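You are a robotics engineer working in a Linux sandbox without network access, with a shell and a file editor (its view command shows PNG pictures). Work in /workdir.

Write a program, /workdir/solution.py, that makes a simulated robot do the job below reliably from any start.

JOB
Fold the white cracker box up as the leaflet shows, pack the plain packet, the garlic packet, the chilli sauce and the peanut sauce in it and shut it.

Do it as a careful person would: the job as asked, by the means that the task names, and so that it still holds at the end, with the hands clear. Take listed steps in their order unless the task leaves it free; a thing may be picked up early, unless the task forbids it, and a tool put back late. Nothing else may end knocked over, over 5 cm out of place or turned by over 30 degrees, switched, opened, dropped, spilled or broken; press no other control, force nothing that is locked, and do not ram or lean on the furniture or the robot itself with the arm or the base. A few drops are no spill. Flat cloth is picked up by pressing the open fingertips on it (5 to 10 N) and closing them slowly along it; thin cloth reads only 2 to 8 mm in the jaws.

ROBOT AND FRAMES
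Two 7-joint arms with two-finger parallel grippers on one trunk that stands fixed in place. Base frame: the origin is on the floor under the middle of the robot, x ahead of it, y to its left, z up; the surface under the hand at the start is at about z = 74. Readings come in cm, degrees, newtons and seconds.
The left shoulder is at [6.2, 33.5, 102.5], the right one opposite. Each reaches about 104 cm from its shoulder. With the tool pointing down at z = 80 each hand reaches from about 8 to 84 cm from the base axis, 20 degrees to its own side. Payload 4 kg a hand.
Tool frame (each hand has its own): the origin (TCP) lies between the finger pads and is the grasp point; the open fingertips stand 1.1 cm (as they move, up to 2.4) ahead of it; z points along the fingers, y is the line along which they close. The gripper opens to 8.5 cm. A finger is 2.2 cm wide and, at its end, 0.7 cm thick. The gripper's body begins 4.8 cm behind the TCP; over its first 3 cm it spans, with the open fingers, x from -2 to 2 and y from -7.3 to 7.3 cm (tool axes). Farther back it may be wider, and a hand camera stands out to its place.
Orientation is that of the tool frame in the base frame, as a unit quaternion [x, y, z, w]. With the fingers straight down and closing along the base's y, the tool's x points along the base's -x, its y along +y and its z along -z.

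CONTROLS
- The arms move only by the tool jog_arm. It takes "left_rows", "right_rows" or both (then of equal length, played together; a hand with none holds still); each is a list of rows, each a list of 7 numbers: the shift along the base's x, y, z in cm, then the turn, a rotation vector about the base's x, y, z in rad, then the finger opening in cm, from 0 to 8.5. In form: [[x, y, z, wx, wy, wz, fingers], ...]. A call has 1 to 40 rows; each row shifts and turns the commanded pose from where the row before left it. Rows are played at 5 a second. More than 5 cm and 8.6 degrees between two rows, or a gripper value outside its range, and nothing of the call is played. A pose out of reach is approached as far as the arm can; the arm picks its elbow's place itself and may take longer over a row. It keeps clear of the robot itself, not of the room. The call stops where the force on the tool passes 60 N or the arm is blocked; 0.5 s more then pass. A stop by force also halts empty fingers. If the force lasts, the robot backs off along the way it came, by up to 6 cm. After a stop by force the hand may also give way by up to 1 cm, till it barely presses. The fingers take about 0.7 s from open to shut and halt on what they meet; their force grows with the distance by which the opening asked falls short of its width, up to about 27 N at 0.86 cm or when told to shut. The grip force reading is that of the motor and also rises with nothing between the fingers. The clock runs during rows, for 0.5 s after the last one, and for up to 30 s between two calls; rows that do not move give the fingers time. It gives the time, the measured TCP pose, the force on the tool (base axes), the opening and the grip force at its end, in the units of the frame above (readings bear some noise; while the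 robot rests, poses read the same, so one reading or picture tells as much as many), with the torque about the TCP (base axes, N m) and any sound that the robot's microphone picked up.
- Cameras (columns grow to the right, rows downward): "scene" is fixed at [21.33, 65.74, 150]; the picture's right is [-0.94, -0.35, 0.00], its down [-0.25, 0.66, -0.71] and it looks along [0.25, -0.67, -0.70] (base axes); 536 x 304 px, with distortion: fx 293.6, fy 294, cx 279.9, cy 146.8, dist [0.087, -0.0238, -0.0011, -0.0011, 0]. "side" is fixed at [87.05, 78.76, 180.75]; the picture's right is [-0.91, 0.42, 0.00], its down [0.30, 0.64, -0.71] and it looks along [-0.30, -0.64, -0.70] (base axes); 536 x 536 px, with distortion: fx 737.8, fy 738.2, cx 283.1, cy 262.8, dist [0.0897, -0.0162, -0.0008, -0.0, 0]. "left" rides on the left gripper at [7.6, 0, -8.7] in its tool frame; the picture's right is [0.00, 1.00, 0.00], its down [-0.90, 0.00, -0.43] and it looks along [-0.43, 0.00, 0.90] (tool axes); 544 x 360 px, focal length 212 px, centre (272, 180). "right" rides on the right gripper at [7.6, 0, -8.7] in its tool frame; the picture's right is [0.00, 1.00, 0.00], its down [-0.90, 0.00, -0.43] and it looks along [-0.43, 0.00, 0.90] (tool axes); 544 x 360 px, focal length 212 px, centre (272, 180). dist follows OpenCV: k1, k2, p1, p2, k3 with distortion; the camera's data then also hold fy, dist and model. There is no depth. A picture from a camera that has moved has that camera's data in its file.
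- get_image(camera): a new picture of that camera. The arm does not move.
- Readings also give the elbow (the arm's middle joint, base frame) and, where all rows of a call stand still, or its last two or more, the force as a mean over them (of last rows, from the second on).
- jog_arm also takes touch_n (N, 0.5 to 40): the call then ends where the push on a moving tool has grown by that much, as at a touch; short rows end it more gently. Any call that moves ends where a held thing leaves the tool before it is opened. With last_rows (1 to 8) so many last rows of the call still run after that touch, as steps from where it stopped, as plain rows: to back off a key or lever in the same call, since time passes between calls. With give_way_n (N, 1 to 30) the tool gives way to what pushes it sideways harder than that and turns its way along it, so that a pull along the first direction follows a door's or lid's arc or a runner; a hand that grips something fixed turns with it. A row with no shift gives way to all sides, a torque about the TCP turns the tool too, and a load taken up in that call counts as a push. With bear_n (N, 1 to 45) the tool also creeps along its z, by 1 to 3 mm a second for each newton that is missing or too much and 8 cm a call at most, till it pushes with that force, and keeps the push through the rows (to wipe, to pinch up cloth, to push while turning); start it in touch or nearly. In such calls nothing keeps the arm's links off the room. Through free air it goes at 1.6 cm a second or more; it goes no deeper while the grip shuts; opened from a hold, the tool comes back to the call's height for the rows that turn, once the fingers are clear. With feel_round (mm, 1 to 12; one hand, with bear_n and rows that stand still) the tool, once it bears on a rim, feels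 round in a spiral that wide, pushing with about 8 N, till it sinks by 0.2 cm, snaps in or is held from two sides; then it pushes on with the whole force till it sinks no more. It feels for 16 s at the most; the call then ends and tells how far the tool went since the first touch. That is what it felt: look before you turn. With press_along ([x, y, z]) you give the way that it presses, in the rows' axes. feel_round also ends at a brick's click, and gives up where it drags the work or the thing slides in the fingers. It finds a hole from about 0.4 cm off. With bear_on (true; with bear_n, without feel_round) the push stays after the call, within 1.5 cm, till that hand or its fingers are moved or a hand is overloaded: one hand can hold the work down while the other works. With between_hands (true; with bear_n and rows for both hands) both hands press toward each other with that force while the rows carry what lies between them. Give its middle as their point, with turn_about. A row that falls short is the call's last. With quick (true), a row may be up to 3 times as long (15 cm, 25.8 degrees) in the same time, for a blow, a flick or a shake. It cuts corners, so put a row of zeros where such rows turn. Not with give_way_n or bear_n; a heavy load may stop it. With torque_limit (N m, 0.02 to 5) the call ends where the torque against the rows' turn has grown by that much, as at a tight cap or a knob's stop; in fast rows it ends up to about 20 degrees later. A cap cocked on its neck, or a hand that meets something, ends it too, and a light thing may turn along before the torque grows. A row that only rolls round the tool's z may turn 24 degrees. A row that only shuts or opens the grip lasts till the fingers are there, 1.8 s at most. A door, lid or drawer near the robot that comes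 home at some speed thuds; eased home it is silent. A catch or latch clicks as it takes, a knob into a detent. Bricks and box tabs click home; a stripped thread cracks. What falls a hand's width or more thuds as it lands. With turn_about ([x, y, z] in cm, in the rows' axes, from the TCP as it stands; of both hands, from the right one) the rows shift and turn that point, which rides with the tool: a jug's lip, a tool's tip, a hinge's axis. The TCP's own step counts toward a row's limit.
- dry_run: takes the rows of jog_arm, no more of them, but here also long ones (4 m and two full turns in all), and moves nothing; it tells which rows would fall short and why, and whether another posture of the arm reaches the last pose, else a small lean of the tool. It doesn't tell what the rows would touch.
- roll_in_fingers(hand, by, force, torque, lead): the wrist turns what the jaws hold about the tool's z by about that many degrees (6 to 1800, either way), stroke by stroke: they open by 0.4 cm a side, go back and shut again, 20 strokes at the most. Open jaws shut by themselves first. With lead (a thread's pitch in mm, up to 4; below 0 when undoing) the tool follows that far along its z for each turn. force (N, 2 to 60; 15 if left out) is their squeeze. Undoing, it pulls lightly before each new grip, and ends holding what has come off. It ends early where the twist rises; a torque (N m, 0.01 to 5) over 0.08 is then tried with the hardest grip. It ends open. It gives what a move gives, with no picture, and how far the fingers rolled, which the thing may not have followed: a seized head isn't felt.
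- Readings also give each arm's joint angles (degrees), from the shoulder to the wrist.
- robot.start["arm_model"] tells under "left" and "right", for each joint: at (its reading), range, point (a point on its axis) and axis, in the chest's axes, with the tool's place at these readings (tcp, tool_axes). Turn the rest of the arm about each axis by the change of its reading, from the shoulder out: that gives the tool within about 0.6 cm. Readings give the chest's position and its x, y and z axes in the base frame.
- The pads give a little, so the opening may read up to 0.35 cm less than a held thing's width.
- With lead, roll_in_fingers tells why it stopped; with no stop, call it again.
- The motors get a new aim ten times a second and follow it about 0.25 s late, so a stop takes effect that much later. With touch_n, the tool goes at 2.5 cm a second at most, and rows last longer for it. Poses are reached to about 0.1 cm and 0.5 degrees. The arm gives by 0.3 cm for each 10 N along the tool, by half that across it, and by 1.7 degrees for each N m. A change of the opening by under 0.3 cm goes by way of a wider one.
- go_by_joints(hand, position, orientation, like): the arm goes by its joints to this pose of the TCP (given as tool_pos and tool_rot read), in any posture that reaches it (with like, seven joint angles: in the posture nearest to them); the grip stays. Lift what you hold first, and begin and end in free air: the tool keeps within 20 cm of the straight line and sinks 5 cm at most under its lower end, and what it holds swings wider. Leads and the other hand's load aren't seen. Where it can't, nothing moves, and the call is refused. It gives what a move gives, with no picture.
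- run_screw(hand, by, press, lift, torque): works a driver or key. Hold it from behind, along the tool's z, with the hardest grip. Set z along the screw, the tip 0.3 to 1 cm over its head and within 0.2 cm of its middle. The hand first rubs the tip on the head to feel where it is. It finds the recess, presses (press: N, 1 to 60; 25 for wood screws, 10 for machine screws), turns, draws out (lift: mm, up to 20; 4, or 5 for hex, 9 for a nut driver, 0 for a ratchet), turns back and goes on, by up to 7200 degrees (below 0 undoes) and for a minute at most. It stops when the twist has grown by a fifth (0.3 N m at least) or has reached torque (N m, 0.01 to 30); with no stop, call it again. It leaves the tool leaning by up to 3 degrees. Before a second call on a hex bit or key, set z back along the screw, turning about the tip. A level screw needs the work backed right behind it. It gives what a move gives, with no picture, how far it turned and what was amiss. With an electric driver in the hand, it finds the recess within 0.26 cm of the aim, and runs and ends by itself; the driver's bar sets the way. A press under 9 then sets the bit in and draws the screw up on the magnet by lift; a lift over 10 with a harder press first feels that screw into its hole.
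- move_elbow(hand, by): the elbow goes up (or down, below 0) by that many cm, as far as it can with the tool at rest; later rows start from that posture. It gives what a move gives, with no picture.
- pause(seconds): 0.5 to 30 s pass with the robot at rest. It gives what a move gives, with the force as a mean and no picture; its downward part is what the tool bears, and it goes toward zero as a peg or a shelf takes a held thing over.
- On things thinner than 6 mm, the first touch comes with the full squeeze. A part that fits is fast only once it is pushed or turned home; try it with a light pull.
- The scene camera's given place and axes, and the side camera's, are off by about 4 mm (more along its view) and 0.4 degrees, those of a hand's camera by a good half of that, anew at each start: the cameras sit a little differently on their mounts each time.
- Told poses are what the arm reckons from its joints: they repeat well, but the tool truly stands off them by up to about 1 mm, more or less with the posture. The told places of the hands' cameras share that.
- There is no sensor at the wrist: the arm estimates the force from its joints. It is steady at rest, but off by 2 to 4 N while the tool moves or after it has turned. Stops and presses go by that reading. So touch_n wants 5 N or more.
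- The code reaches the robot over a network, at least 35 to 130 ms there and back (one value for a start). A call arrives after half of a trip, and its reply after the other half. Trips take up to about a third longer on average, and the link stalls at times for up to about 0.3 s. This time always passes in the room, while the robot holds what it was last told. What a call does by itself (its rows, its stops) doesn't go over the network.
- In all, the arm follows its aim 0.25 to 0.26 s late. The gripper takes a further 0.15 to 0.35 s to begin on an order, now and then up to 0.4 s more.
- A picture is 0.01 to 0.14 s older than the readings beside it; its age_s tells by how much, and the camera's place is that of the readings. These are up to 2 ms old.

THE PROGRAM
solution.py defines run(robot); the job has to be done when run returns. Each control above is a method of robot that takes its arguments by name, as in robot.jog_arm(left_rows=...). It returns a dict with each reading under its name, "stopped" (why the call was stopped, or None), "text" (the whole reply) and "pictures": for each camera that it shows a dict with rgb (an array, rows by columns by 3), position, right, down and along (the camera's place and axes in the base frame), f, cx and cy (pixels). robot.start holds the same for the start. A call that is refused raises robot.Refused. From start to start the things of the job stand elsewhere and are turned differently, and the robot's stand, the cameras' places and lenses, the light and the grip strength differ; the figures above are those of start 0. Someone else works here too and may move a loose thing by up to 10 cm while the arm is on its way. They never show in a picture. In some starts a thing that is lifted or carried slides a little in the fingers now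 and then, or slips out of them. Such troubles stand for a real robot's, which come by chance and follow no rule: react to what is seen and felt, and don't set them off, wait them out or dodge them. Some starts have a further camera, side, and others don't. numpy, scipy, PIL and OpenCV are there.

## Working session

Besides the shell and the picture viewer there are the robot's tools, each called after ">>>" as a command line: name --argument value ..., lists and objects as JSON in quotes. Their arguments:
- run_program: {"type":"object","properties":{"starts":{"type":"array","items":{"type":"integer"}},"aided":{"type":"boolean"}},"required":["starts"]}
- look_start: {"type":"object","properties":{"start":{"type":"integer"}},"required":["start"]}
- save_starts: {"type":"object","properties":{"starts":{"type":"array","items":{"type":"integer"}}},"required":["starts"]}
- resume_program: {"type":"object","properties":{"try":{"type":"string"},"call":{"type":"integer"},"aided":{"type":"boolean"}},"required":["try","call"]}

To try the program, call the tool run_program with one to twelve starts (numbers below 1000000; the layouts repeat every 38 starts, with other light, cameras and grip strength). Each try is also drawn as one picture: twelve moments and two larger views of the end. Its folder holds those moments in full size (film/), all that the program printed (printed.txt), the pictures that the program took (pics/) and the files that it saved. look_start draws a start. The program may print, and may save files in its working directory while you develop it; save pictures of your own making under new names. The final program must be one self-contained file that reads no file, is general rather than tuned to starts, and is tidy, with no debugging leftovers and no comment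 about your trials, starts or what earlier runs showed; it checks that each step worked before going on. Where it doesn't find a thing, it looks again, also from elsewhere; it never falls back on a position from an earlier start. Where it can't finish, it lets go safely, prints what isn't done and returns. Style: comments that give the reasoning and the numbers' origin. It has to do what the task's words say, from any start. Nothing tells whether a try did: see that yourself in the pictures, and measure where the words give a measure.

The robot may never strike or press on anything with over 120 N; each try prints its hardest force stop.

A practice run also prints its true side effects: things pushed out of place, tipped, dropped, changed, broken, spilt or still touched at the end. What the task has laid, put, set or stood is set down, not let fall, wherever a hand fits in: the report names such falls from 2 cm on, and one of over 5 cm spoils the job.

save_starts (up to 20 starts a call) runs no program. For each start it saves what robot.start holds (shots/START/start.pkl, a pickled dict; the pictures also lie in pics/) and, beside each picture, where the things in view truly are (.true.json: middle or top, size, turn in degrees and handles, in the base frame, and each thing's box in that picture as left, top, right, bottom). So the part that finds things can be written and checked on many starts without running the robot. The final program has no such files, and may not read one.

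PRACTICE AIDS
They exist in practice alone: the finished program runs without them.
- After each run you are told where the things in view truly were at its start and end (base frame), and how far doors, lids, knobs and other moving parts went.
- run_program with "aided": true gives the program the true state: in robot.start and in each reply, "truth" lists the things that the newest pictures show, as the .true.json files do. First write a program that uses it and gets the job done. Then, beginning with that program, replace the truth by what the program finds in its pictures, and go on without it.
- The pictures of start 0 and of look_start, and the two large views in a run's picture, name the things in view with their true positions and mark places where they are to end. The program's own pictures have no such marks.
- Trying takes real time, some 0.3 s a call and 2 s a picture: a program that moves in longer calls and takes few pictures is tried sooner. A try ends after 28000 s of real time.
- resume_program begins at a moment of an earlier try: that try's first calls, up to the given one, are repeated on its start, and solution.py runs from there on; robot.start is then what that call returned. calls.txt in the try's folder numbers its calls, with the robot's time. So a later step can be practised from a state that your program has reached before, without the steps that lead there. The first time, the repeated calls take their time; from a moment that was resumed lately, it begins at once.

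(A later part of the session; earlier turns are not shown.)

```bash
cd /workdir; cat src/00_head.py src/10_model.py src/24_table.py src/26_goods.py src/90_run.py
```

```text
"""Fold the cracker box, pack the four goods in it and shut it.

Lengths are cm, angles degrees, forces newtons. Most places are given in the box's
frame: the origin lies on the table under the middle of the box's floor, y points to
the lid, z up, and x to the side that is farther from the robot.
"""
import re
from itertools import product
from typing import NamedTuple

import cv2
import numpy as np
from scipy.optimize import least_squares
from scipy.spatial import cKDTree
from scipy.spatial.transform import Rotation as Rot

EX, EY, UP = np.eye(3)
DOWN = -UP
TABLE_Z = 74.0      # height of the surface under the hands, as the job states it
ATTEMPTS = 5
HANDS = ('left', 'right')
OTHER = {'left': 'right', 'right': 'left'}


class Trouble(Exception):
    """A step did not work and could not be put right."""


def vec(*parts):
    return np.array(parts, float)


def unit(v):
    return np.asarray(v, float) / np.linalg.norm(v)


def cs(angle):
    return np.cos(np.radians(angle)), np.sin(np.radians(angle))


def wrap(angle, period=360.0):
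    return (angle + period / 2) % period - period / 2


def turn(axis, angle):
    return Rot.from_rotvec(unit(axis) * np.radians(angle))


def tool(fingers, camera):
    """Orientation with the fingers along one direction and the camera towards another."""
    z = unit(fingers)
    x = unit(camera - z * (camera @ z))
    return Rot.from_matrix(np.column_stack([x, np.cross(z, x), z]))


class Frame:
    """A place and a heading on the table."""

    def __init__(self, x, y, yaw):
        self.pose = vec(x, y, yaw)
        self.origin = vec(x, y, TABLE_Z)
        self.yaw = yaw
        self.rot = turn(UP, yaw)

    def world(self, points):
        return self.origin + self.rot.apply(points)

    def local(self, points):
        return (np.asarray(points) - self.origin) @ self.rot.as_matrix()


# ---------------------------------------------------------------------------------------
# The blank. Its measures were read off pictures of the flat card.
# ---------------------------------------------------------------------------------------

CARD = 0.3          # thickness; the creases lie at half of it
SIDE_X, SIDE_LEN = 9.65, 4.85
EAR_Y = 7.8
FRONT_Y, TOP_Y, INNER_Y, TABS_Y = -8.15, -12.97, -13.64, -18.35
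BACK_Y, LID_Y, FLAP_Y, FLAP_LEN = 8.17, 12.98, 28.23, 4.05
WING_X, WING_LEN = 9.19, 4.05
TAB_X = 5.3
WALL_TOP = 5.1      # height of the folded walls
NEAR, FAR = -1, 1   # the sign of x on the two sides of the box


def _strip(y0, half0, y1, half1):
    return [(-half0, y0), (half0, y0), (half1, y1), (-half1, y1)]


def _panels():
    """name: (parent, point on the crease, direction away from it, convex outline)"""
    panels = {
        'floor': (None, None, None, _strip(FRONT_Y, SIDE_X, BACK_Y, SIDE_X)),
        'front': ('floor', EY * FRONT_Y, -EY, _strip(TOP_Y, 9.6, FRONT_Y, 9.6)),
        'top': ('front', EY * TOP_Y, -EY, _strip(INNER_Y, 9.45, TOP_Y, 9.45)),
        'inner': ('top', EY * INNER_Y, -EY, _strip(TABS_Y, 9.1, INNER_Y, 9.4)),
        'back': ('floor', EY * BACK_Y, EY, _strip(BACK_Y, 9.6, LID_Y, 9.6)),
        'lid': ('back', EY * LID_Y, EY, _strip(LID_Y, 9.25, FLAP_Y, 9.25)),
        'flap': ('lid', EY * FLAP_Y, EY, _strip(FLAP_Y, 8.8, FLAP_Y + FLAP_LEN, 7.6)),
    }
    for s in (NEAR, FAR):
        def mirrored(points):
            return [(s * x, y) for x, y in points]
        edge = SIDE_X + SIDE_LEN
        panels['side', s] = ('floor', EX * s * SIDE_X, EX * s, mirrored(
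            [(SIDE_X, -EAR_Y), (edge, -EAR_Y), (edge, EAR_Y), (SIDE_X, EAR_Y)]))
        panels['front ear', s] = (('side', s), -EY * EAR_Y, -EY, mirrored(
            [(9.9, -EAR_Y), (14.3, -EAR_Y), (14.3, -11.9), (13.3, -13.85), (9.9, -13.85)]))
        panels['back ear', s] = (('side', s), EY * EAR_Y, EY, mirrored(
            [(9.9, EAR_Y), (14.3, EAR_Y), (14.3, 11.35), (13.3, 13.35), (9.9, 13.35)]))
        panels['tab', s] = ('inner', None, None, mirrored(
            [(3.7, TABS_Y), (6.9, TABS_Y), (6.7, TABS_Y - 0.28), (3.9, TABS_Y - 0.28)]))
        panels['wing', s] = ('lid', EX * s * WING_X, EX * s, mirrored(
            [(WING_X, 13.4), (10.4, 13.9), (11.2, 14.6), (12.5, 16.4), (13.24, 17.9),
             (13.24, 26.1), (WING_X, 27.6)]))
    return panels


PANELS = _panels()


def card_faces(frame, angles):
    """Both faces of every panel in the base frame, for the given crease angles."""
    moved, faces = {None: (frame.rot.as_matrix(), frame.origin)}, {}
    for name, (parent, crease, outward, outline) in PANELS.items():
        rot, shift = moved[parent]
        if angles.get(name):
            fold = turn(np.cross(outward, UP), angles[name]).as_matrix()
            pivot = crease + UP * CARD / 2
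            rot, shift = rot @ fold, shift + rot @ (pivot - fold @ pivot)
        moved[name] = rot, shift
        flat = np.array([[(x, y, z) for x, y in outline] for z in (0.0, CARD)])
        faces[name] = flat @ rot.T + shift
    return faces


def lid_point(back, lid, along, inside=0.0):
    """(y, z) of a point of the lid, so far from its crease and so far off its inner face."""
    (c1, s1), (c2, s2) = cs(back), cs(back + lid)
    wall = LID_Y - BACK_Y
    return (BACK_Y + wall * c1 + along * c2 - inside * s2,
            CARD / 2 + wall * s1 + along * s2 + inside * c2)




class Table:
    """What the views have shown of the table: free wood, its near edge and its right end."""

    def __init__(self):
        self.colour = {}    # camera: the wood's colour, taken from a ring round the blank
        self.free, self.card, self.clutter = np.zeros((3, *MAP_X.shape), bool)
        self.frame = None   # at the corner where the near edge meets the wall, x along the wall
        self.likeness = []

    def add(self, view, frame, over_racks=False):
        seen, card = view.at(MAP), footprint(frame, {})
        known = np.isfinite(seen[..., 0])
        ring = seen[(grown(card, 5) > grown(card, 1.5)) & known]
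        if len(ring) > (400 if view.camera in self.colour else 100):
            self.colour[view.camera] = np.median(ring, 0)
        self.card = grown(card, 1) > 0
        if view.camera in self.colour:
            off = cv2.blur(np.nan_to_num(seen - self.colour[view.camera]), (3, 3))
            known = (grown(1 - known.astype(np.uint8), 0.5) | grown(card, 1)) == 0
            # Shadows are warmer and darker. The floor is as warm as the table, but redder.
            wood = (np.abs(off - (0.1, 0, -0.2)) < (0.3, 0.04, 0.9)).all(2)
            self.free |= known & wood
            # Beyond the lid stand racks of thin posts, between which every cell shows wood in
            # some view. There one view from close above is enough to count a cell as taken.
            if over_racks:
                beyond = self.frame.local(MAP)[..., 1] > self.frame.local(frame.world(EY * 24))[1]
                self.clutter = known & ~wood & beyond
            likeness = np.exp(-((off / (0.25, 0.04, 0.8)) ** 2).sum(2))
            self.likeness.append(np.where(known, likeness, np.nan))

    def find_borders(self, frame):
        """The two square lines at which the views agree best that the wood ends."""
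        slopes = np.nansum([np.gradient(v) for v in self.likeness], axis=0)
        cells = MAP[..., :2] - frame.origin[:2]
        close = np.linalg.norm(cells, axis=2) < 70
        cells, slopes, free = cells[close], slopes[:, close].T, self.free[close]

        def border(normal, near, far, top=None):
            bins = np.arange(-far, -near, MAP_STEP)
            weights = slopes @ normal * (1 if top is None else top)
            rise = np.histogram(cells @ normal, bins, weights=weights)[0]
            rise = np.convolve(rise, (1, 2, 3, 3, 3, 2, 1), 'same') / 3
            if top is not None:     # a row of goods makes a line too, but has wood beyond it
                beyond = np.histogram(cells[top & free] @ normal + 3, bins)[0].cumsum()
                rise *= np.exp(-beyond * MAP_STEP ** 2 / 200)
            return rise.max(), bins[rise.argmax()] + MAP_STEP / 2
        best = 0
        for heading in frame.yaw + np.arange(-40, 41):
            inward, leftward = vec(*cs(heading)), vec(*cs(heading + 90))
            first, edge = border(inward, 6, 32)
            second, end = border(leftward, 25, 65, cells @ inward > edge)
            if first + second > best:
                best = first + second
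                self.frame = Frame(*(frame.origin[:2] + edge * inward + end * leftward), heading)

    def top(self):
        return self.frame.local(MAP)[..., 0] > 1.5

    def wood(self):
        return (self.free | self.card) & self.top()

    def room(self, outlines=(), least=2.0):
        """A function that gives the distance of points from whatever stands on the table
        and is at least so wide."""
        top = self.top()

        def without_specks(mask, size):
            return cv2.morphologyEx(mask.astype(np.uint8), cv2.MORPH_OPEN, np.ones((size, size)))
        # The racks' wooden feet reach about 3 beyond their posts.
        taken = without_specks(top & ~self.free, int(least / MAP_STEP))
        taken |= grown(without_specks(top & self.clutter, 2), 3)
        taken[self.card] = 0
        taken |= paint(outlines)
        field = (cv2.distanceTransform(1 - taken, cv2.DIST_L2, 5)
                 - cv2.distanceTransform(taken, cv2.DIST_L2, 5)) * MAP_STEP

        def room(points):
            cells = np.round((points[..., :2] - MAP[0, 0, :2]) / MAP_STEP).astype(int)
            cells = cells.clip(0, np.array(field.shape) - 1)
            return field[cells[..., 0], cells[..., 1]]
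        return room


# ---------------------------------------------------------------------------------------
# The goods. Colours are (warmth, redness) less those of the wood, as read off pictures.
# ---------------------------------------------------------------------------------------

PLAIN, GARLIC, CHILLI, PEANUT = 'plain packet', 'garlic packet', 'chilli sauce', 'peanut sauce'
PACKETS, CUPS = (PLAIN, GARLIC), (CHILLI, PEANUT)
GOODS_HEIGHT = 3.4
PACKET_HALF = vec(5.0, 2.5)
CUP_RADIUS = 2.4


def packet_corners(pose, base=0.0):
    corners = [(x, y, base + z) for x in (-1, 1) for y in (-1, 1) for z in (0, GOODS_HEIGHT)]
    return Frame(*pose).world(np.array(corners) * (*PACKET_HALF, 1))


def outline(name, pose):
    """Corners of a polygon round one of the goods on the table."""
    if name in PACKETS:
        return packet_corners(pose)[[0, 2, 6, 4]]
    return Frame(*pose).world([(*vec(*cs(a)) * CUP_RADIUS, 0) for a in range(0, 360, 30)])


def patches(view, wood, name):
    """Outlines, in pixels, of what may be the yellow or the green packet.

    Shadows beside a packet take on its colour, and glare bleaches it, so no one threshold does.
    """
    warmth, redness, light = np.moveaxis(np.nan_to_num(view.colour - wood), -1, 0)
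    hue = (light > -1.8) & (warmth > 0.15 if name == PLAIN else warmth < -0.1)
    plain, strong = hue & (redness < -0.13), hue & (redness < -0.24)
    glare = (light > 0.45) | (warmth < -0.35) & (light > -0.3)
    for mask in (plain, strong, plain | glare):
        mask = cv2.morphologyEx(mask.astype(np.uint8), cv2.MORPH_OPEN, np.ones((2, 2)),
                                anchor=(0, 0))
        mask = cv2.morphologyEx(mask, cv2.MORPH_CLOSE, np.ones((7, 7)))
        for contour in cv2.findContours(mask, cv2.RETR_EXTERNAL, cv2.CHAIN_APPROX_NONE)[0]:
            inside = cv2.fillPoly(np.zeros_like(mask), [contour], 1) > 0
            if inside.sum() > 70 and plain[inside].mean() > 0.4:
                yield contour[:, 0] + 0.75


def find_packet(view, wood, name, base=0.0):
    """(pose, doubt) of a packet; doubt is the misfit of its outline in cm."""
    eye = view.place()[0]
    ways = np.array([cs(angle) for angle in range(0, 360, 10)]).T
    best = None, np.inf
    for pixels in patches(view, wood, name):
        rays = view.rays(pixels)
        if rays[:, 2].max() > -0.2:
            continue
        flat = behind(eye, eye + rays, TABLE_Z + base + 0.7 * GOODS_HEIGHT)[:, :2]
        middle, (first, second), yaw = cv2.minAreaRect(flat.astype(np.float32))
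        extent = (pixels @ ways).max(0)
        scale = np.linalg.norm(eye - (*middle, TABLE_Z)) / view.focal[0]

        def misses(pose):
            corners = np.nan_to_num(view.project(packet_corners(pose, base)))
            return ((corners @ ways).max(0) - extent) * scale
        fit = least_squares(misses, (*middle, yaw + 90 * (second > first)), x_scale=(1, 1, 10),
                            loss='soft_l1', f_scale=0.2)
        doubt = np.sqrt(np.mean(fit.fun ** 2))
        if doubt < min(best[1], 1.5):
            best = vec(*fit.x[:2], wrap(fit.x[2], 180)), doubt
    return best


def find_cups(view, wood, around, span, base=0.0):
    """{name: (pose, contrast)} of the cups within `span` of a point, found by their white rims."""
    step = 0.2
    offsets = np.arange(-span, span + 0.01, step)
    grid = np.dstack(np.meshgrid(around[0] + offsets, around[1] + offsets,
                                 TABLE_Z + base + GOODS_HEIGHT, indexing='ij'))
    colour = view.at(grid) - wood
    white = (colour[..., 2] - colour[..., 0]).astype(np.float32)
    rows, columns = np.indices(white.shape, np.float32)

    def ring(values, radius):
        return np.array([cv2.remap(values, columns + np.float32(s * radius / step),
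                                   rows + np.float32(c * radius / step), cv2.INTER_LINEAR,
                                   borderValue=np.nan) for c, s in map(cs, range(0, 360, 18))])
    # On the table a rim stands out from the wood round it; in the box, from its own lid.
    rim = np.max([ring(white, CUP_RADIUS - inset) for inset in (0.05, 0.2, 0.35)], axis=0)
    rise = np.nan_to_num(rim - ring(white, CUP_RADIUS + (-0.9 if base else 0.5)))
    # A rim must stand out nearly all round, and its lid must be red or brown.
    score = np.percentile(rise, 20, axis=0)
    lid = cv2.blur(np.nan_to_num(colour, nan=-9).astype(np.float32), (13, 13))
    score[(lid[..., 0] < -0.3) | (lid[..., 1] < -0.07)] = 0
    found = {}
    while score.max() > (0.58 if base else 0.25):    # rims reach about 1.2 and 0.7
        i, j = np.unravel_index(score.argmax(), score.shape)
        apart = np.hypot(rows - i, columns - j) * step
        weight = np.clip(rise.mean(0) - 0.7 * rise[:, i, j].mean(), 0, None) * (apart < 0.8)
        middle = (grid[..., :2] * weight[..., None]).sum((0, 1)) / weight.sum()
        name = CHILLI if lid[i, j, 1] > 0.1 else PEANUT     # about 0.28 and 0.0
        found.setdefault(name, (vec(*middle, 0), score[i, j]))
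        score[apart < 2 * CUP_RADIUS - 0.4] = 0
    return found


def find_goods(view, wood, around, span, base=0.0):
    """{name: pose} of the goods that a view shows whole."""
    found = {name: pose for name, (pose, _) in find_cups(view, wood, around, span, base).items()}
    for name in PACKETS:
        pose, doubt = find_packet(view, wood, name, base)
        if doubt < 0.6:
            found[name] = pose
    return found


def steps(job):
    """(what it does, the method, its arguments), in the order of the leaflet and the job."""
    return [('find the blank', job.survey),
            ('fold the near side up', job.fold_side, NEAR),
            ('slide the blank within reach', job.place_for_walls),
            ('fold the far side up', job.fold_side, FAR),
            *((f'fold the {word} {end} ear in', job.fold_ear, end, s)
              for end in ('back', 'front') for word, s in (('near', NEAR), ('far', FAR))),
            ('raise the front wall', job.raise_front),
            ('roll the front wall over and lock it', job.lock_front),
            ('slide the box clear of the racks', job.place_for_lid),
            ('fold the far wing up', job.fold_wing, FAR),
            ('fold the near wing up', job.fold_wing, NEAR),
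            ('fold the flap up', job.fold_flap),
            ('raise the back wall and the lid', job.raise_lid),
            *((f'pack the {name}', job.pack, name) for name in SLOTS),
            ('check the goods', job.check_goods),
            ('shut the lid', job.shut)]


def perform(job, todo):
    """Each step checks itself; one that fails is begun anew from a fresh look."""
    for index, (what, method, *arguments) in enumerate(todo):
        for job.attempt in range(ATTEMPTS):
            try:
                method(*arguments)
                break
            except Trouble as trouble:
                print(f'Could not {what}: {trouble}.')
                job.back_off()
        else:
            print('Not done:', '; '.join(step[0] for step in todo[index:]) + '.')
            return
    print('The box is folded, packed and shut.')


def run(robot):
    job = Packer(robot)
    perform(job, steps(job))
```

```bash
cd /workdir; cat src/30_arms.py src/40_bench.py
```

```text
# ---------------------------------------------------------------------------------------
# Moving.
# ---------------------------------------------------------------------------------------

FINGER_HALF = 1.1       # half the width of a finger, along the tool's x
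FINGER_BACK = 0.75      # thickness of a fingertip, along the tool's y
WRIST_LENGTH = 31.0     # from the wrist's centre to the TCP
ARM_REACH = 73.0        # from the shoulder to the wrist's centre, with the arm stretched
LINK_RADIUS = 7.0


def tips_ahead(opening):
    """How far the fingertips stand ahead of the TCP: they swing on links 5.7 long."""
    return 2.4 + 5.715 * (np.sqrt(1 - (opening / 11.43 - 0.103) ** 2) - 0.9947)


class Pose:
    def __init__(self, position, rot, opening=0.0):
        self.position, self.rot, self.opening = np.asarray(position, float), rot, opening

    def moved(self, by=(0, 0, 0), opening=None):
        return Pose(self.position + by, self.rot, self.opening if opening is None else opening)


class Chain:
    """Kinematics of one arm; joint angles in radians."""

    def __init__(self, start, hand):
        model, chest = start['arm_model'][hand], np.array(start['chest position'])
        axes = np.array(start['chest axes'])
        self.zero, self.limit = np.radians(model['at']), np.radians(model['range'])
        self.points = np.array(model['point']) @ axes + chest
        self.axes = np.array([unit(a) for a in model['axis']]) @ axes
        self.tcp = np.array(model['tcp']) @ axes + chest
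        self.tool = Rot.from_matrix((np.array(model['tool_axes']) @ axes).T).as_matrix()
        self.shoulder = self.points[1]

    def forward(self, q):
        rot, shift, points, axes = np.eye(3), np.zeros(3), [], []
        steps = Rot.from_rotvec(self.axes * (q - self.zero)[:, None]).as_matrix()
        for point, axis, step in zip(self.points, self.axes, steps):
            points.append(rot @ point + shift)
            axes.append(rot @ axis)
            rot, shift = rot @ step, shift + rot @ (point - step @ point)
        return rot @ self.tcp + shift, rot @ self.tool, np.array(points), np.array(axes)

    def solve(self, pose, swivel):
        """Joint angles for a pose, elbow up, with the upper arm turned by `swivel`; or None."""
        goal = pose.rot.as_matrix()
        wrist = pose.position - WRIST_LENGTH * goal[:, 2] - self.shoulder
        heading = np.arctan2(wrist[1], wrist[0]) * self.axes[0, 2]
        q = vec(heading, 0.5, 0, 1.4, 0, 1.2, 0)
        _, rot, _, axes = self.forward(q)
        q[6] = np.arctan2(np.cross(rot[:, 0], goal[:, 0]) @ axes[6], rot[:, 0] @ goal[:, 0])
        q = self.approach(q, pose, swivel)
        return None if q is None or np.sin(q[5]) < 0 else wrap(q, 2 * np.pi)

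    def approach(self, q, pose, swivel=None):
        """Go to a pose by the least joint motion, as the robot does with rows; or None."""
        goal, count = pose.rot.as_matrix(), 6 if swivel is None else 7
        for _ in range(40):
            tcp, rot, points, axes = self.forward(q)
            miss = np.r_[(pose.position - tcp) / 30, Rot.from_matrix(goal @ rot.T).as_rotvec(),
                         (swivel or 0.0) - q[2]][:count]
            if np.abs(miss).max() < 2e-3:
                return q
            jacobian = np.vstack([np.cross(axes, tcp - points).T / 30, axes.T, np.eye(7)[2]])[:count]
            step = jacobian.T @ np.linalg.solve(jacobian @ jacobian.T + 1e-4 * np.eye(count), miss)
            q = q + step * min(1, 0.3 / np.abs(step).max())
        return None

    def body(self, q):
        """Points along the upper arm, the forearm and the wrist."""
        tcp, rot, points, _ = self.forward(q)
        knots = [points[1], points[3], points[5], tcp - 14 * rot[:, 2]]
        return np.concatenate([np.linspace(a, b, 8)[1:] for a, b in zip(knots, knots[1:])])

    def stretch(self, pose):
        return np.linalg.norm(pose.position - pose.rot.apply(UP) * WRIST_LENGTH - self.shoulder)


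class Arms:
    """The robot, with the commanded poses that its relative rows add up to."""

    def __init__(self, robot):
        self.robot, self.state = robot, dict(robot.start)
        self.chain = {hand: Chain(robot.start, hand) for hand in HANDS}
        self.aim = {hand: self.pose(hand) for hand in HANDS}
        self.mount = {hand: np.zeros(6) for hand in HANDS}
        self.wall = None    # a frame whose x runs along the wall at the table's right end
        self.heard = ''
        self.carrying = False

    def pose(self, hand):
        return Pose(self.state[hand + '_tool_pos'], Rot.from_quat(self.state[hand + '_tool_rot']),
                    float(np.clip(self.state[hand + '_opening'], 0, 8.5)))

    def force(self, hand):
        return np.array(self.state[hand + '_wrist_force'], float)

    def holds(self, hand):
        return self.pose(hand).opening > self.aim[hand].opening + 0.15

    def joints(self, hand):
        return np.radians(self.state[hand + '_joint angles'])

    def call(self, name, **arguments):
        try:
            reply = getattr(self.robot, name)(**arguments)
        except self.robot.Refused as refusal:
            raise Trouble(f'{name} was refused: {refusal}') from None
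        self.state.update(reply)
        self.heard += ''.join(line for line in reply['text'].splitlines()
                              if line.startswith('heard'))
        return reply

    def view(self, camera):
        return self.as_view(camera, self.call('get_image', camera=camera)['pictures'][camera])

    def as_view(self, camera, picture):
        if camera in HANDS:
            return View(camera, picture, self.pose(camera).opening, self.mount[camera])
        return View(camera, picture)

    def wait(self, seconds):
        self.call('pause', seconds=seconds)

    def sync(self, hand):
        self.aim[hand] = self.pose(hand).moved(opening=self.aim[hand].opening)

    def jog(self, hand, *path, step=3.5, swing=8.0, still=0, **options):
        """Follow a path of poses; a stop that was not asked for raises Trouble."""
        other = OTHER[hand]
        rows, ends, last, kept = [], [], self.aim[hand], self.aim[other]
        for pose in path:
            shift, spin = pose.position - last.position, (pose.rot * last.rot.inv()).as_rotvec()
            count = int(max(np.linalg.norm(shift) / step, np.degrees(np.linalg.norm(spin)) / swing)
                        - 1e-6) + 1
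            for opening in np.linspace(last.opening, pose.opening, count + 1)[1:]:
                rows.append([*map(float, np.r_[shift, spin] / count), float(opening)])
            ends.append(len(rows))
            last = pose
        rows += [[0.0] * 6 + [float(last.opening)]] * (still + (not rows))
        for first in range(0, len(rows), 40):
            stopped = self.call('jog_arm', **{hand + '_rows': rows[first:first + 40]},
                                **options)['stopped']
            if stopped:
                break
        self.aim[hand] = last
        # A stop sets the commanded poses of both hands to the measured ones.
        for synced in HANDS if stopped else [hand] * bool(options):
            self.sync(synced)
        lost = re.search(r'row (\d+).*left the tool', stopped or '')
        if lost and not self.carrying:
            # Card that slides out of a pinch is no loss: lean on the box again and go on.
            self.jog(other, kept, step=0.4)
            rest = [pose for pose, end in zip(path, ends) if end >= first + int(lost[1])]
            return self.jog(hand, *rest, step=step, swing=swing, still=still, **options)
        if lost or (stopped and 'touch_n' not in options):
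            raise Trouble(f'a move of the {hand} hand ended early: {stopped}')
        return stopped

    def press(self, hand, force, direction, *path, still=0, **options):
        self.jog(hand, *path, still=still, bear_n=force,
                 press_along=[float(d) for d in direction], **options)

    def leave(self, hand, by, **options):
        """Move out of a contact. The commanded pose lies up to 2 deeper than the measured one."""
        self.sync(hand)
        self.jog(hand, self.aim[hand].moved(by), **options)
        self.sync(hand)

    def posture(self, hand, goal, then=()):
        """(cost, joint angles) for a pose, best clear of limits, wall and the other arm.

        The poses `then`, to which rows will lead on from there, count as well.
        """
        chain, other = self.chain[hand], OTHER[hand]
        other_body = self.chain[other].body(self.joints(other))[5:]

        def cost(q):
            room = np.degrees(np.minimum(q - chain.limit[:, 0], chain.limit[:, 1] - q))
            body = chain.body(q)
            apart = np.linalg.norm(body[:, None] - other_body, axis=2).min(1)
            total = ((np.clip(20 - room, 0, None) ** 2).sum() / 100 + 100 * (room.min() < 1)
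                     + (np.clip(2 * LINK_RADIUS + 8 - apart, 0, None) ** 2).sum() / 100)
            if self.wall:
                gap = self.wall.local(body)[:, 1].min()
                total += max(0, LINK_RADIUS + 9 - gap) ** 2 / 10
            return total
        best, least = None, np.inf
        for swivel in np.radians(np.arange(-60, 61, 12)):
            q = chain.solve(goal, swivel)
            if q is None or cost(q) >= 100:
                continue
            total = abs(swivel) + 0.5 * abs(swivel - self.joints(hand)[2]) + cost(q)
            for later in (chain.approach(q, pose) for pose in then):
                total += 20 if later is None else cost(later)
            if total < least:
                best, least = q, total
        return least, best

    def travel(self, hand, goal, then=()):
        """Go through free air to a pose, by the joints if the posture has to change."""
        _, q = self.posture(hand, goal, then)
        if q is None:
            raise Trouble(f'the {hand} hand cannot reach its place')
        change = np.abs(q - self.joints(hand))
        if change[2] > 0.22 or change.max() > 0.9:
            try:
                stopped = self.call('go_by_joints', hand=hand, position=goal.position.tolist(),
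                                    orientation=goal.rot.as_quat().tolist(),
                                    like=np.degrees(q).tolist())['stopped']
            except Trouble:
                stopped = None      # refused: nothing has moved, and rows may still get there
            self.sync(hand)
            if stopped:
                raise Trouble(f'a move of the {hand} hand ended early: {stopped}')
        for _ in range(2):
            self.jog(hand, goal)
            if np.linalg.norm(self.pose(hand).position - goal.position) < 1:
                return
            self.sync(hand)
        raise Trouble(f'the {hand} hand fell short of its place')


# ---------------------------------------------------------------------------------------
# Working on the box.
# ---------------------------------------------------------------------------------------

SIDE_OF = {'left': 1, 'right': -1}      # the sign of y on which each hand stays
EASY_STRETCH = 68.0
STIFFNESS = vec(14, 14, 20)     # N per cm by which the arm gives, as measured against the table


def upright(camera):
    return tool(DOWN, camera)


def leaning(hand, angle):
    """The hand leans back to its own side, camera first, and so leaves room for the other."""
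    c, s = cs(angle)
    return tool((0, -SIDE_OF[hand] * s, -c), EY * SIDE_OF[hand])


class Bench:
    """The arms and what is known of the box, with the moves that all steps share."""

    def __init__(self, robot):
        self.arms, self.table = Arms(robot), Table()
        self.frame, self.angles = None, {}
        self.springy = set()    # creases whose angles are measured anew at every look
        self.holding = None
        self.attempt = 0        # how often the present step has failed
        self.goods = {}         # name: (x, y, heading) where it was last seen on the table

    def at(self, point, rot, opening=0.0, offset=(0, 0, 0), frame=None):
        """The pose that puts the fingertips, plus an offset in tool axes, at a point."""
        frame = frame or self.frame
        rot = frame.rot * rot
        return Pose(frame.world(point) - rot.apply(offset + UP * tips_ahead(opening)), rot, opening)

    def tip(self, hand):
        pose = self.arms.pose(hand)
        return self.frame.local(pose.position + pose.rot.apply(UP * tips_ahead(pose.opening)))

    def press(self, hand, force, direction, *path, **options):
        self.arms.press(hand, force, self.frame.rot.apply(direction), *path, **options)

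    def leave(self, hand, by, **options):
        self.arms.leave(hand, self.frame.rot.apply(by), **options)

    def station(self, hand, point, rot, opening=0.0, then=(), frame=None):
        """Go to a place high over the table, or as near to it as the arm easily gets."""
        arms, goal = self.arms, self.at(point, rot, opening, frame=frame)
        other, side = OTHER[hand], SIDE_OF[hand]
        y = self.frame.local(goal.position)[1]
        if other != self.holding and side * (y - self.tip(other)[1]) < 17:
            self.park(other, 21 - side * y)
        inward = unit((arms.chain[hand].shoulder - goal.position) * (1, 1, 0))
        while arms.chain[hand].stretch(goal) > EASY_STRETCH:
            goal = goal.moved(inward)
        wrist = goal.position - goal.rot.apply(UP) * WRIST_LENGTH
        goal = goal.moved(arms.wall.rot.apply(EY) * max(0, 19 - arms.wall.local(wrist)[1]))
        rise = min(goal.position[2], TABLE_Z + 22) - arms.aim[hand].position[2]
        if rise > 4:
            arms.jog(hand, arms.aim[hand].moved(UP * rise))
        arms.travel(hand, goal, then)

    def park(self, hand, aside=0.0):
        """Move a hand out of the way, to its own side of the box."""
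        side, aim = SIDE_OF[hand], self.arms.aim[hand]
        self.station(hand, (-3, side * max(aside, 18 + 2 * side), 22),
                     upright((self.frame.rot.inv() * aim.rot).apply(EX)), aim.opening)

    def fit(self, view):
        """Update the box's pose from a view; search for it if it is not where it was."""
        # A short reach keeps the fit off a neighbouring edge, a long one follows a small shift.
        frame, angles, matched, seen = max(
            (fit_box([view], self.frame, self.angles, self.springy, reaches=reaches)
             for reaches in ((12, 6, 3, 3), (4, 3, 3))), key=lambda fit: fit[2])
        if matched < 0.6 * seen:
            start, _ = search_box(view, self.frame, self.angles, np.arange(-30, 31, 3.0), 13)
            other = fit_box([view], start, self.angles, self.springy, reaches=(16, 10, 6, 3, 3))
            if other[2] > matched + 10 and other[2] * seen > 1.2 * matched * other[3]:
                frame, angles, matched, seen = other
        good = matched >= max(30, 0.35 * seen)
        if good:
            self.frame, self.angles = frame, angles
        return good

    def look(self, hand, *creases):
        """Find the box, from elsewhere if need be, and measure the creases just worked on."""
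        home = self.arms.aim[hand]
        for shift in ((0, 0, 0), (-4, 4 * SIDE_OF[hand], 6), (-8, 0, 12)):
            if any(shift):
                self.arms.jog(hand, home.moved(self.frame.rot.apply(shift)))
            view = self.arms.view(hand)
            if self.fit(view):
                break
        else:
            raise Trouble('the box is not to be seen')
        for name in creases:
            self.angles[name] = crease_angle(view, self.frame, self.angles, self.table.wood(), name)
            self.springy.add(name)
        if creases:
            self.fit(view)
        return view

    def survey(self):
        """Find the blank and the table, and set the hand cameras' mounts right."""
        arms = self.arms
        views = [arms.as_view(*item) for item in arms.robot.start['pictures'].items()]
        for _ in range(3):
            finds = [search_box(view, Frame(45, 0, 0), {}, np.arange(-90, 90, 3.0), 100)
                     for view in views]
            self.frame, score = max(finds, key=lambda found: found[1])
            if score > 0.45:
                break
            for hand in HANDS:
                arms.jog(hand, arms.aim[hand].moved((2, 5 * SIDE_OF[hand] + 3, 4)))
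            views = [arms.view(camera) for camera in arms.robot.start['pictures']]
        else:
            raise Trouble('the blank is not to be seen')
        self.map_table(views)
        # The right hand starts close to the wall, where a change of posture would swing it.
        square = Frame(*self.frame.origin[:2], self.table.frame.yaw)
        self.station('left', (-3, 22, 30), upright(-EX), 8.5, frame=square)
        arms.jog('right', Pose((42, -20, TABLE_Z + 30), arms.aim['right'].rot, 8.5))
        # Seen with the camera on two different sides, a mount's error and the blank's pose
        # can be told apart.
        views = []
        for hand, y, cameras in (('left', 8, (-EY, -EX)), ('right', -3, (-EY, EX))):
            for camera in cameras:
                self.station(hand, (-1, y, 29), upright(camera), 8.5, frame=square)
                views.append(arms.view(hand))
            if hand == 'left':
                self.map_table(views)
                lid = self.table.frame.local(self.frame.world(EY * FLAP_Y))
                self.station(hand, (19, lid[1], 29), upright(-EX), 8.5, frame=self.table.frame)
                racks = arms.view(hand)
        if not self.fit(views[-1]):
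            self.look('right')
        # Were the blank moved meanwhile, the earlier views would not show it at its place.
        same = [view for view in views + [racks]
                if np.abs(fit_box([view], self.frame, {})[0].pose - self.frame.pose).max() < 1.2]
        self.frame = fit_box(same, self.frame, {}, calibrate=True)[0]
        self.table.add(racks, self.frame, over_racks=True)
        self.map_table(views[2:] + [arms.view('scene')])
        self.map_table(self.seek(PACKETS + CUPS))

    def map_table(self, views):
        for view in views:
            self.table.add(view, self.frame)
        self.table.find_borders(self.frame)
        self.arms.wall = self.table.frame

    def seek(self, names):
        """Look over the table's right part from one place after another till all are seen."""
        views, missing = [], set(names)
        # The camera looks 25 back at the fingers; with these leaning ahead it sees farther out.
        for x, y, lean in ((22, 22, 10), (38, 22, 24), (14, 22, 0), (34, 42, 24), (16, 50, 10)):
            self.station('right', (x, y, 29), turn(-EY, lean) * upright(EX), 8.5,
                         frame=self.table.frame)
            views.append(self.arms.view('right'))
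            found = find_goods(views[-1], self.table.colour['right'],
                               self.arms.pose('right').position, 34)
            self.goods.update((name, found[name]) for name in missing & set(found))
            missing -= set(found)
            if not missing:
                break
        return views

    def hold(self, hand, x, y, against=(0, 0, 0)):
        """Pin the card with one fingertip and look with the other hand. Friction is about 0.3 on
        either face, so it takes 42 N, braced against the push, to bear the 21 N that lift an edge."""
        rot = leaning(hand, 30)
        for _ in range(3):
            self.release()
            if np.linalg.norm(self.tip(hand) - (x, y, 3)) > 5:
                self.station(hand, (x - 1, y + 9 * SIDE_OF[hand], 18), rot,
                             then=[self.at((x, y, 1), rot)])
                self.look(hand)
            self.pin(hand, 42 * DOWN + 9.5 * np.asarray(against),
                     self.at((x, y + 2 * SIDE_OF[hand], 5.5), rot), self.at((x, y, 1.25), rot))
            self.look(OTHER[hand])
            if np.linalg.norm(self.tip(hand) - (x, y, 0.85)) < 2:
                return
        raise Trouble('the box does not stay under the holding finger')

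    def pin(self, hand, push, *path):
        """Go down a path that ends 0.4 above the card, and lean on it by the arm's own spring.
        Unlike a regulated push, that also holds sideways."""
        arms, push = self.arms, self.frame.rot.apply(push)
        arms.jog(hand, *path, still=2)
        self.holding, idle = hand, arms.force(hand)
        shift = 0.4 * DOWN + 0.6 * push / STIFFNESS
        for _ in range(4):
            arms.jog(hand, arms.aim[hand].moved(shift), step=0.4, still=2)
            lack = push + arms.force(hand) - idle
            shift = lack / STIFFNESS
            if np.linalg.norm(lack) < 2.5:
                break
        if abs(lack[2]) > 8:
            raise Trouble('the box could not be held down')

    def release(self):
        if self.holding:
            self.arms.jog(self.holding, self.arms.aim[self.holding].moved(UP * 5))
            self.holding = None

    def back_off(self):
        """After a mishap: set down what is carried, let go and lift both hands clear."""
        arms = self.arms
        for hand in sorted(HANDS, key=lambda hand: hand == self.holding):
            try:
                if hand == self.holding:
                    self.release()
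                arms.sync(hand)
                if hand == 'right' and arms.carrying and arms.holds(hand):
                    arms.jog(hand, arms.aim[hand].moved(DOWN * (self.tip(hand)[2] - 1)),
                             step=0.5, touch_n=6)
                arms.carrying = False
                if arms.holds(hand):
                    arms.jog(hand, arms.aim[hand].moved(
                        opening=min(8.5, arms.pose(hand).opening + 1.2)), still=3)
                rise = 16 - self.tip(hand)[2]
                if rise > 0:
                    back = arms.aim[hand].moved(arms.aim[hand].rot.apply(DOWN) * min(rise, 4))
                    arms.jog(hand, back, back.moved(UP * max(0, rise - 4)))
                arms.sync(hand)
            except Trouble:
                pass    # the other hand is still to be freed
        self.holding = None

    def best_place(self, spots, reaches, from_wall):
        """The pose for the box that leaves room at the spots (x, y, room) where fingers will
        go and has the wrists' places (hand, x, y) neither too far from the shoulder nor too near."""
        room = self.table.room([outline(*item) for item in self.goods.items()])
        table, square = self.table.frame, self.table.frame.yaw
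        rim = self.frame.local(rim_points(card_faces(self.frame, self.angles))[0, ::3])
        spots, (hands, *targets) = np.array(spots, float), zip(*reaches)
        shoulders = np.array([self.arms.chain[hand].shoulder[:2] for hand in hands])
        shifts = np.stack(np.meshgrid(*[np.arange(-16, 16.1)] * 2), -1).reshape(-1, 1, 2)

        def places(points, yaw, share=1.0):
            rot = turn(UP, self.frame.yaw + share * (yaw - self.frame.yaw)).as_matrix()[:2, :2]
            return self.frame.origin[:2] + share * shifts + points[:, :2] @ rot.T

        def on_table(points):
            return (points - table.origin[:2]) @ table.rot.as_matrix()[:2, :2]

        def lack(have, want):
            return (np.clip(want - have, 0, None) ** 2).sum(1)
        best, least = None, np.inf
        for yaw in [self.frame.yaw, *(square + np.arange(-20, 21, 4))]:
            # The floor's near edge, and the lid's, stay on the table.
            support = on_table(places(np.array([(-9.6, -8), (-9.6, 8), (-8, 26)]), yaw))[..., 0]
            reach = np.linalg.norm(places(np.array(targets).T, yaw) - shoulders, axis=2)
            cost = (sum(lack(room(places(rim, yaw, share)).min(1)[:, None], 1.0) * 20
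                        for share in (0.3, 0.65, 1.0))
                    + 2 * lack(room(places(spots, yaw)), spots[:, 2]) + 2 * lack(support, 1.5)
                    + lack(-reach, -64) / 15 + 5 * lack(-reach, -70)
                    + lack(reach, 33) / 10 + 5 * lack(reach, 28)
                    + lack(on_table(places(np.zeros((1, 2)), yaw))[..., 1], from_wall) / 10
                    + ((yaw - square) / 10) ** 2 + np.linalg.norm(shifts[:, 0], axis=1) / 10)
            if yaw == self.frame.yaw:
                cost[len(cost) // 2] -= 1.5     # staying saves a grip
            if cost.min() < least:
                best = Frame(*(self.frame.origin[:2] + shifts[cost.argmin(), 0]), yaw)
                least = cost.min()
        return best

    def drag(self, hand, spot, camera, goal):
        """Slide the box to a pose by one of its walls, or as near to it as it comes."""
        arms, rot = self.arms, upright(camera)
        lookout = vec(spot[0] / 2, spot[1] / 2, 22)
        for _ in range(3):
            if (np.abs(goal.pose - self.frame.pose) < (1.5, 1.5, 3)).all():
                return
            self.release()
            self.park(OTHER[hand])
            self.station(hand, lookout, rot, then=[self.at(spot, rot, frame=f)
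                                                   for f in (self.frame, goal)])
            self.look(hand)
            arms.jog(hand, self.at(spot + UP * 6, rot, 3.5), self.at(spot, rot, 3.5))
            arms.jog(hand, self.at(spot, rot), still=3)
            way = [Frame(*pose) for pose in np.linspace(self.frame.pose, goal.pose, 6)[1:]]
            try:
                arms.jog(hand, *(self.at(spot + UP * 0.1, rot, frame=f) for f in way),
                         step=1.2, swing=3)
            except Trouble:
                pass    # the look below tells how far the box came
            self.frame = goal
            arms.jog(hand, arms.aim[hand].moved(opening=3.5), still=3)
            arms.jog(hand, arms.aim[hand].moved(UP * 7), self.at(lookout, rot))
            self.look(hand)
```

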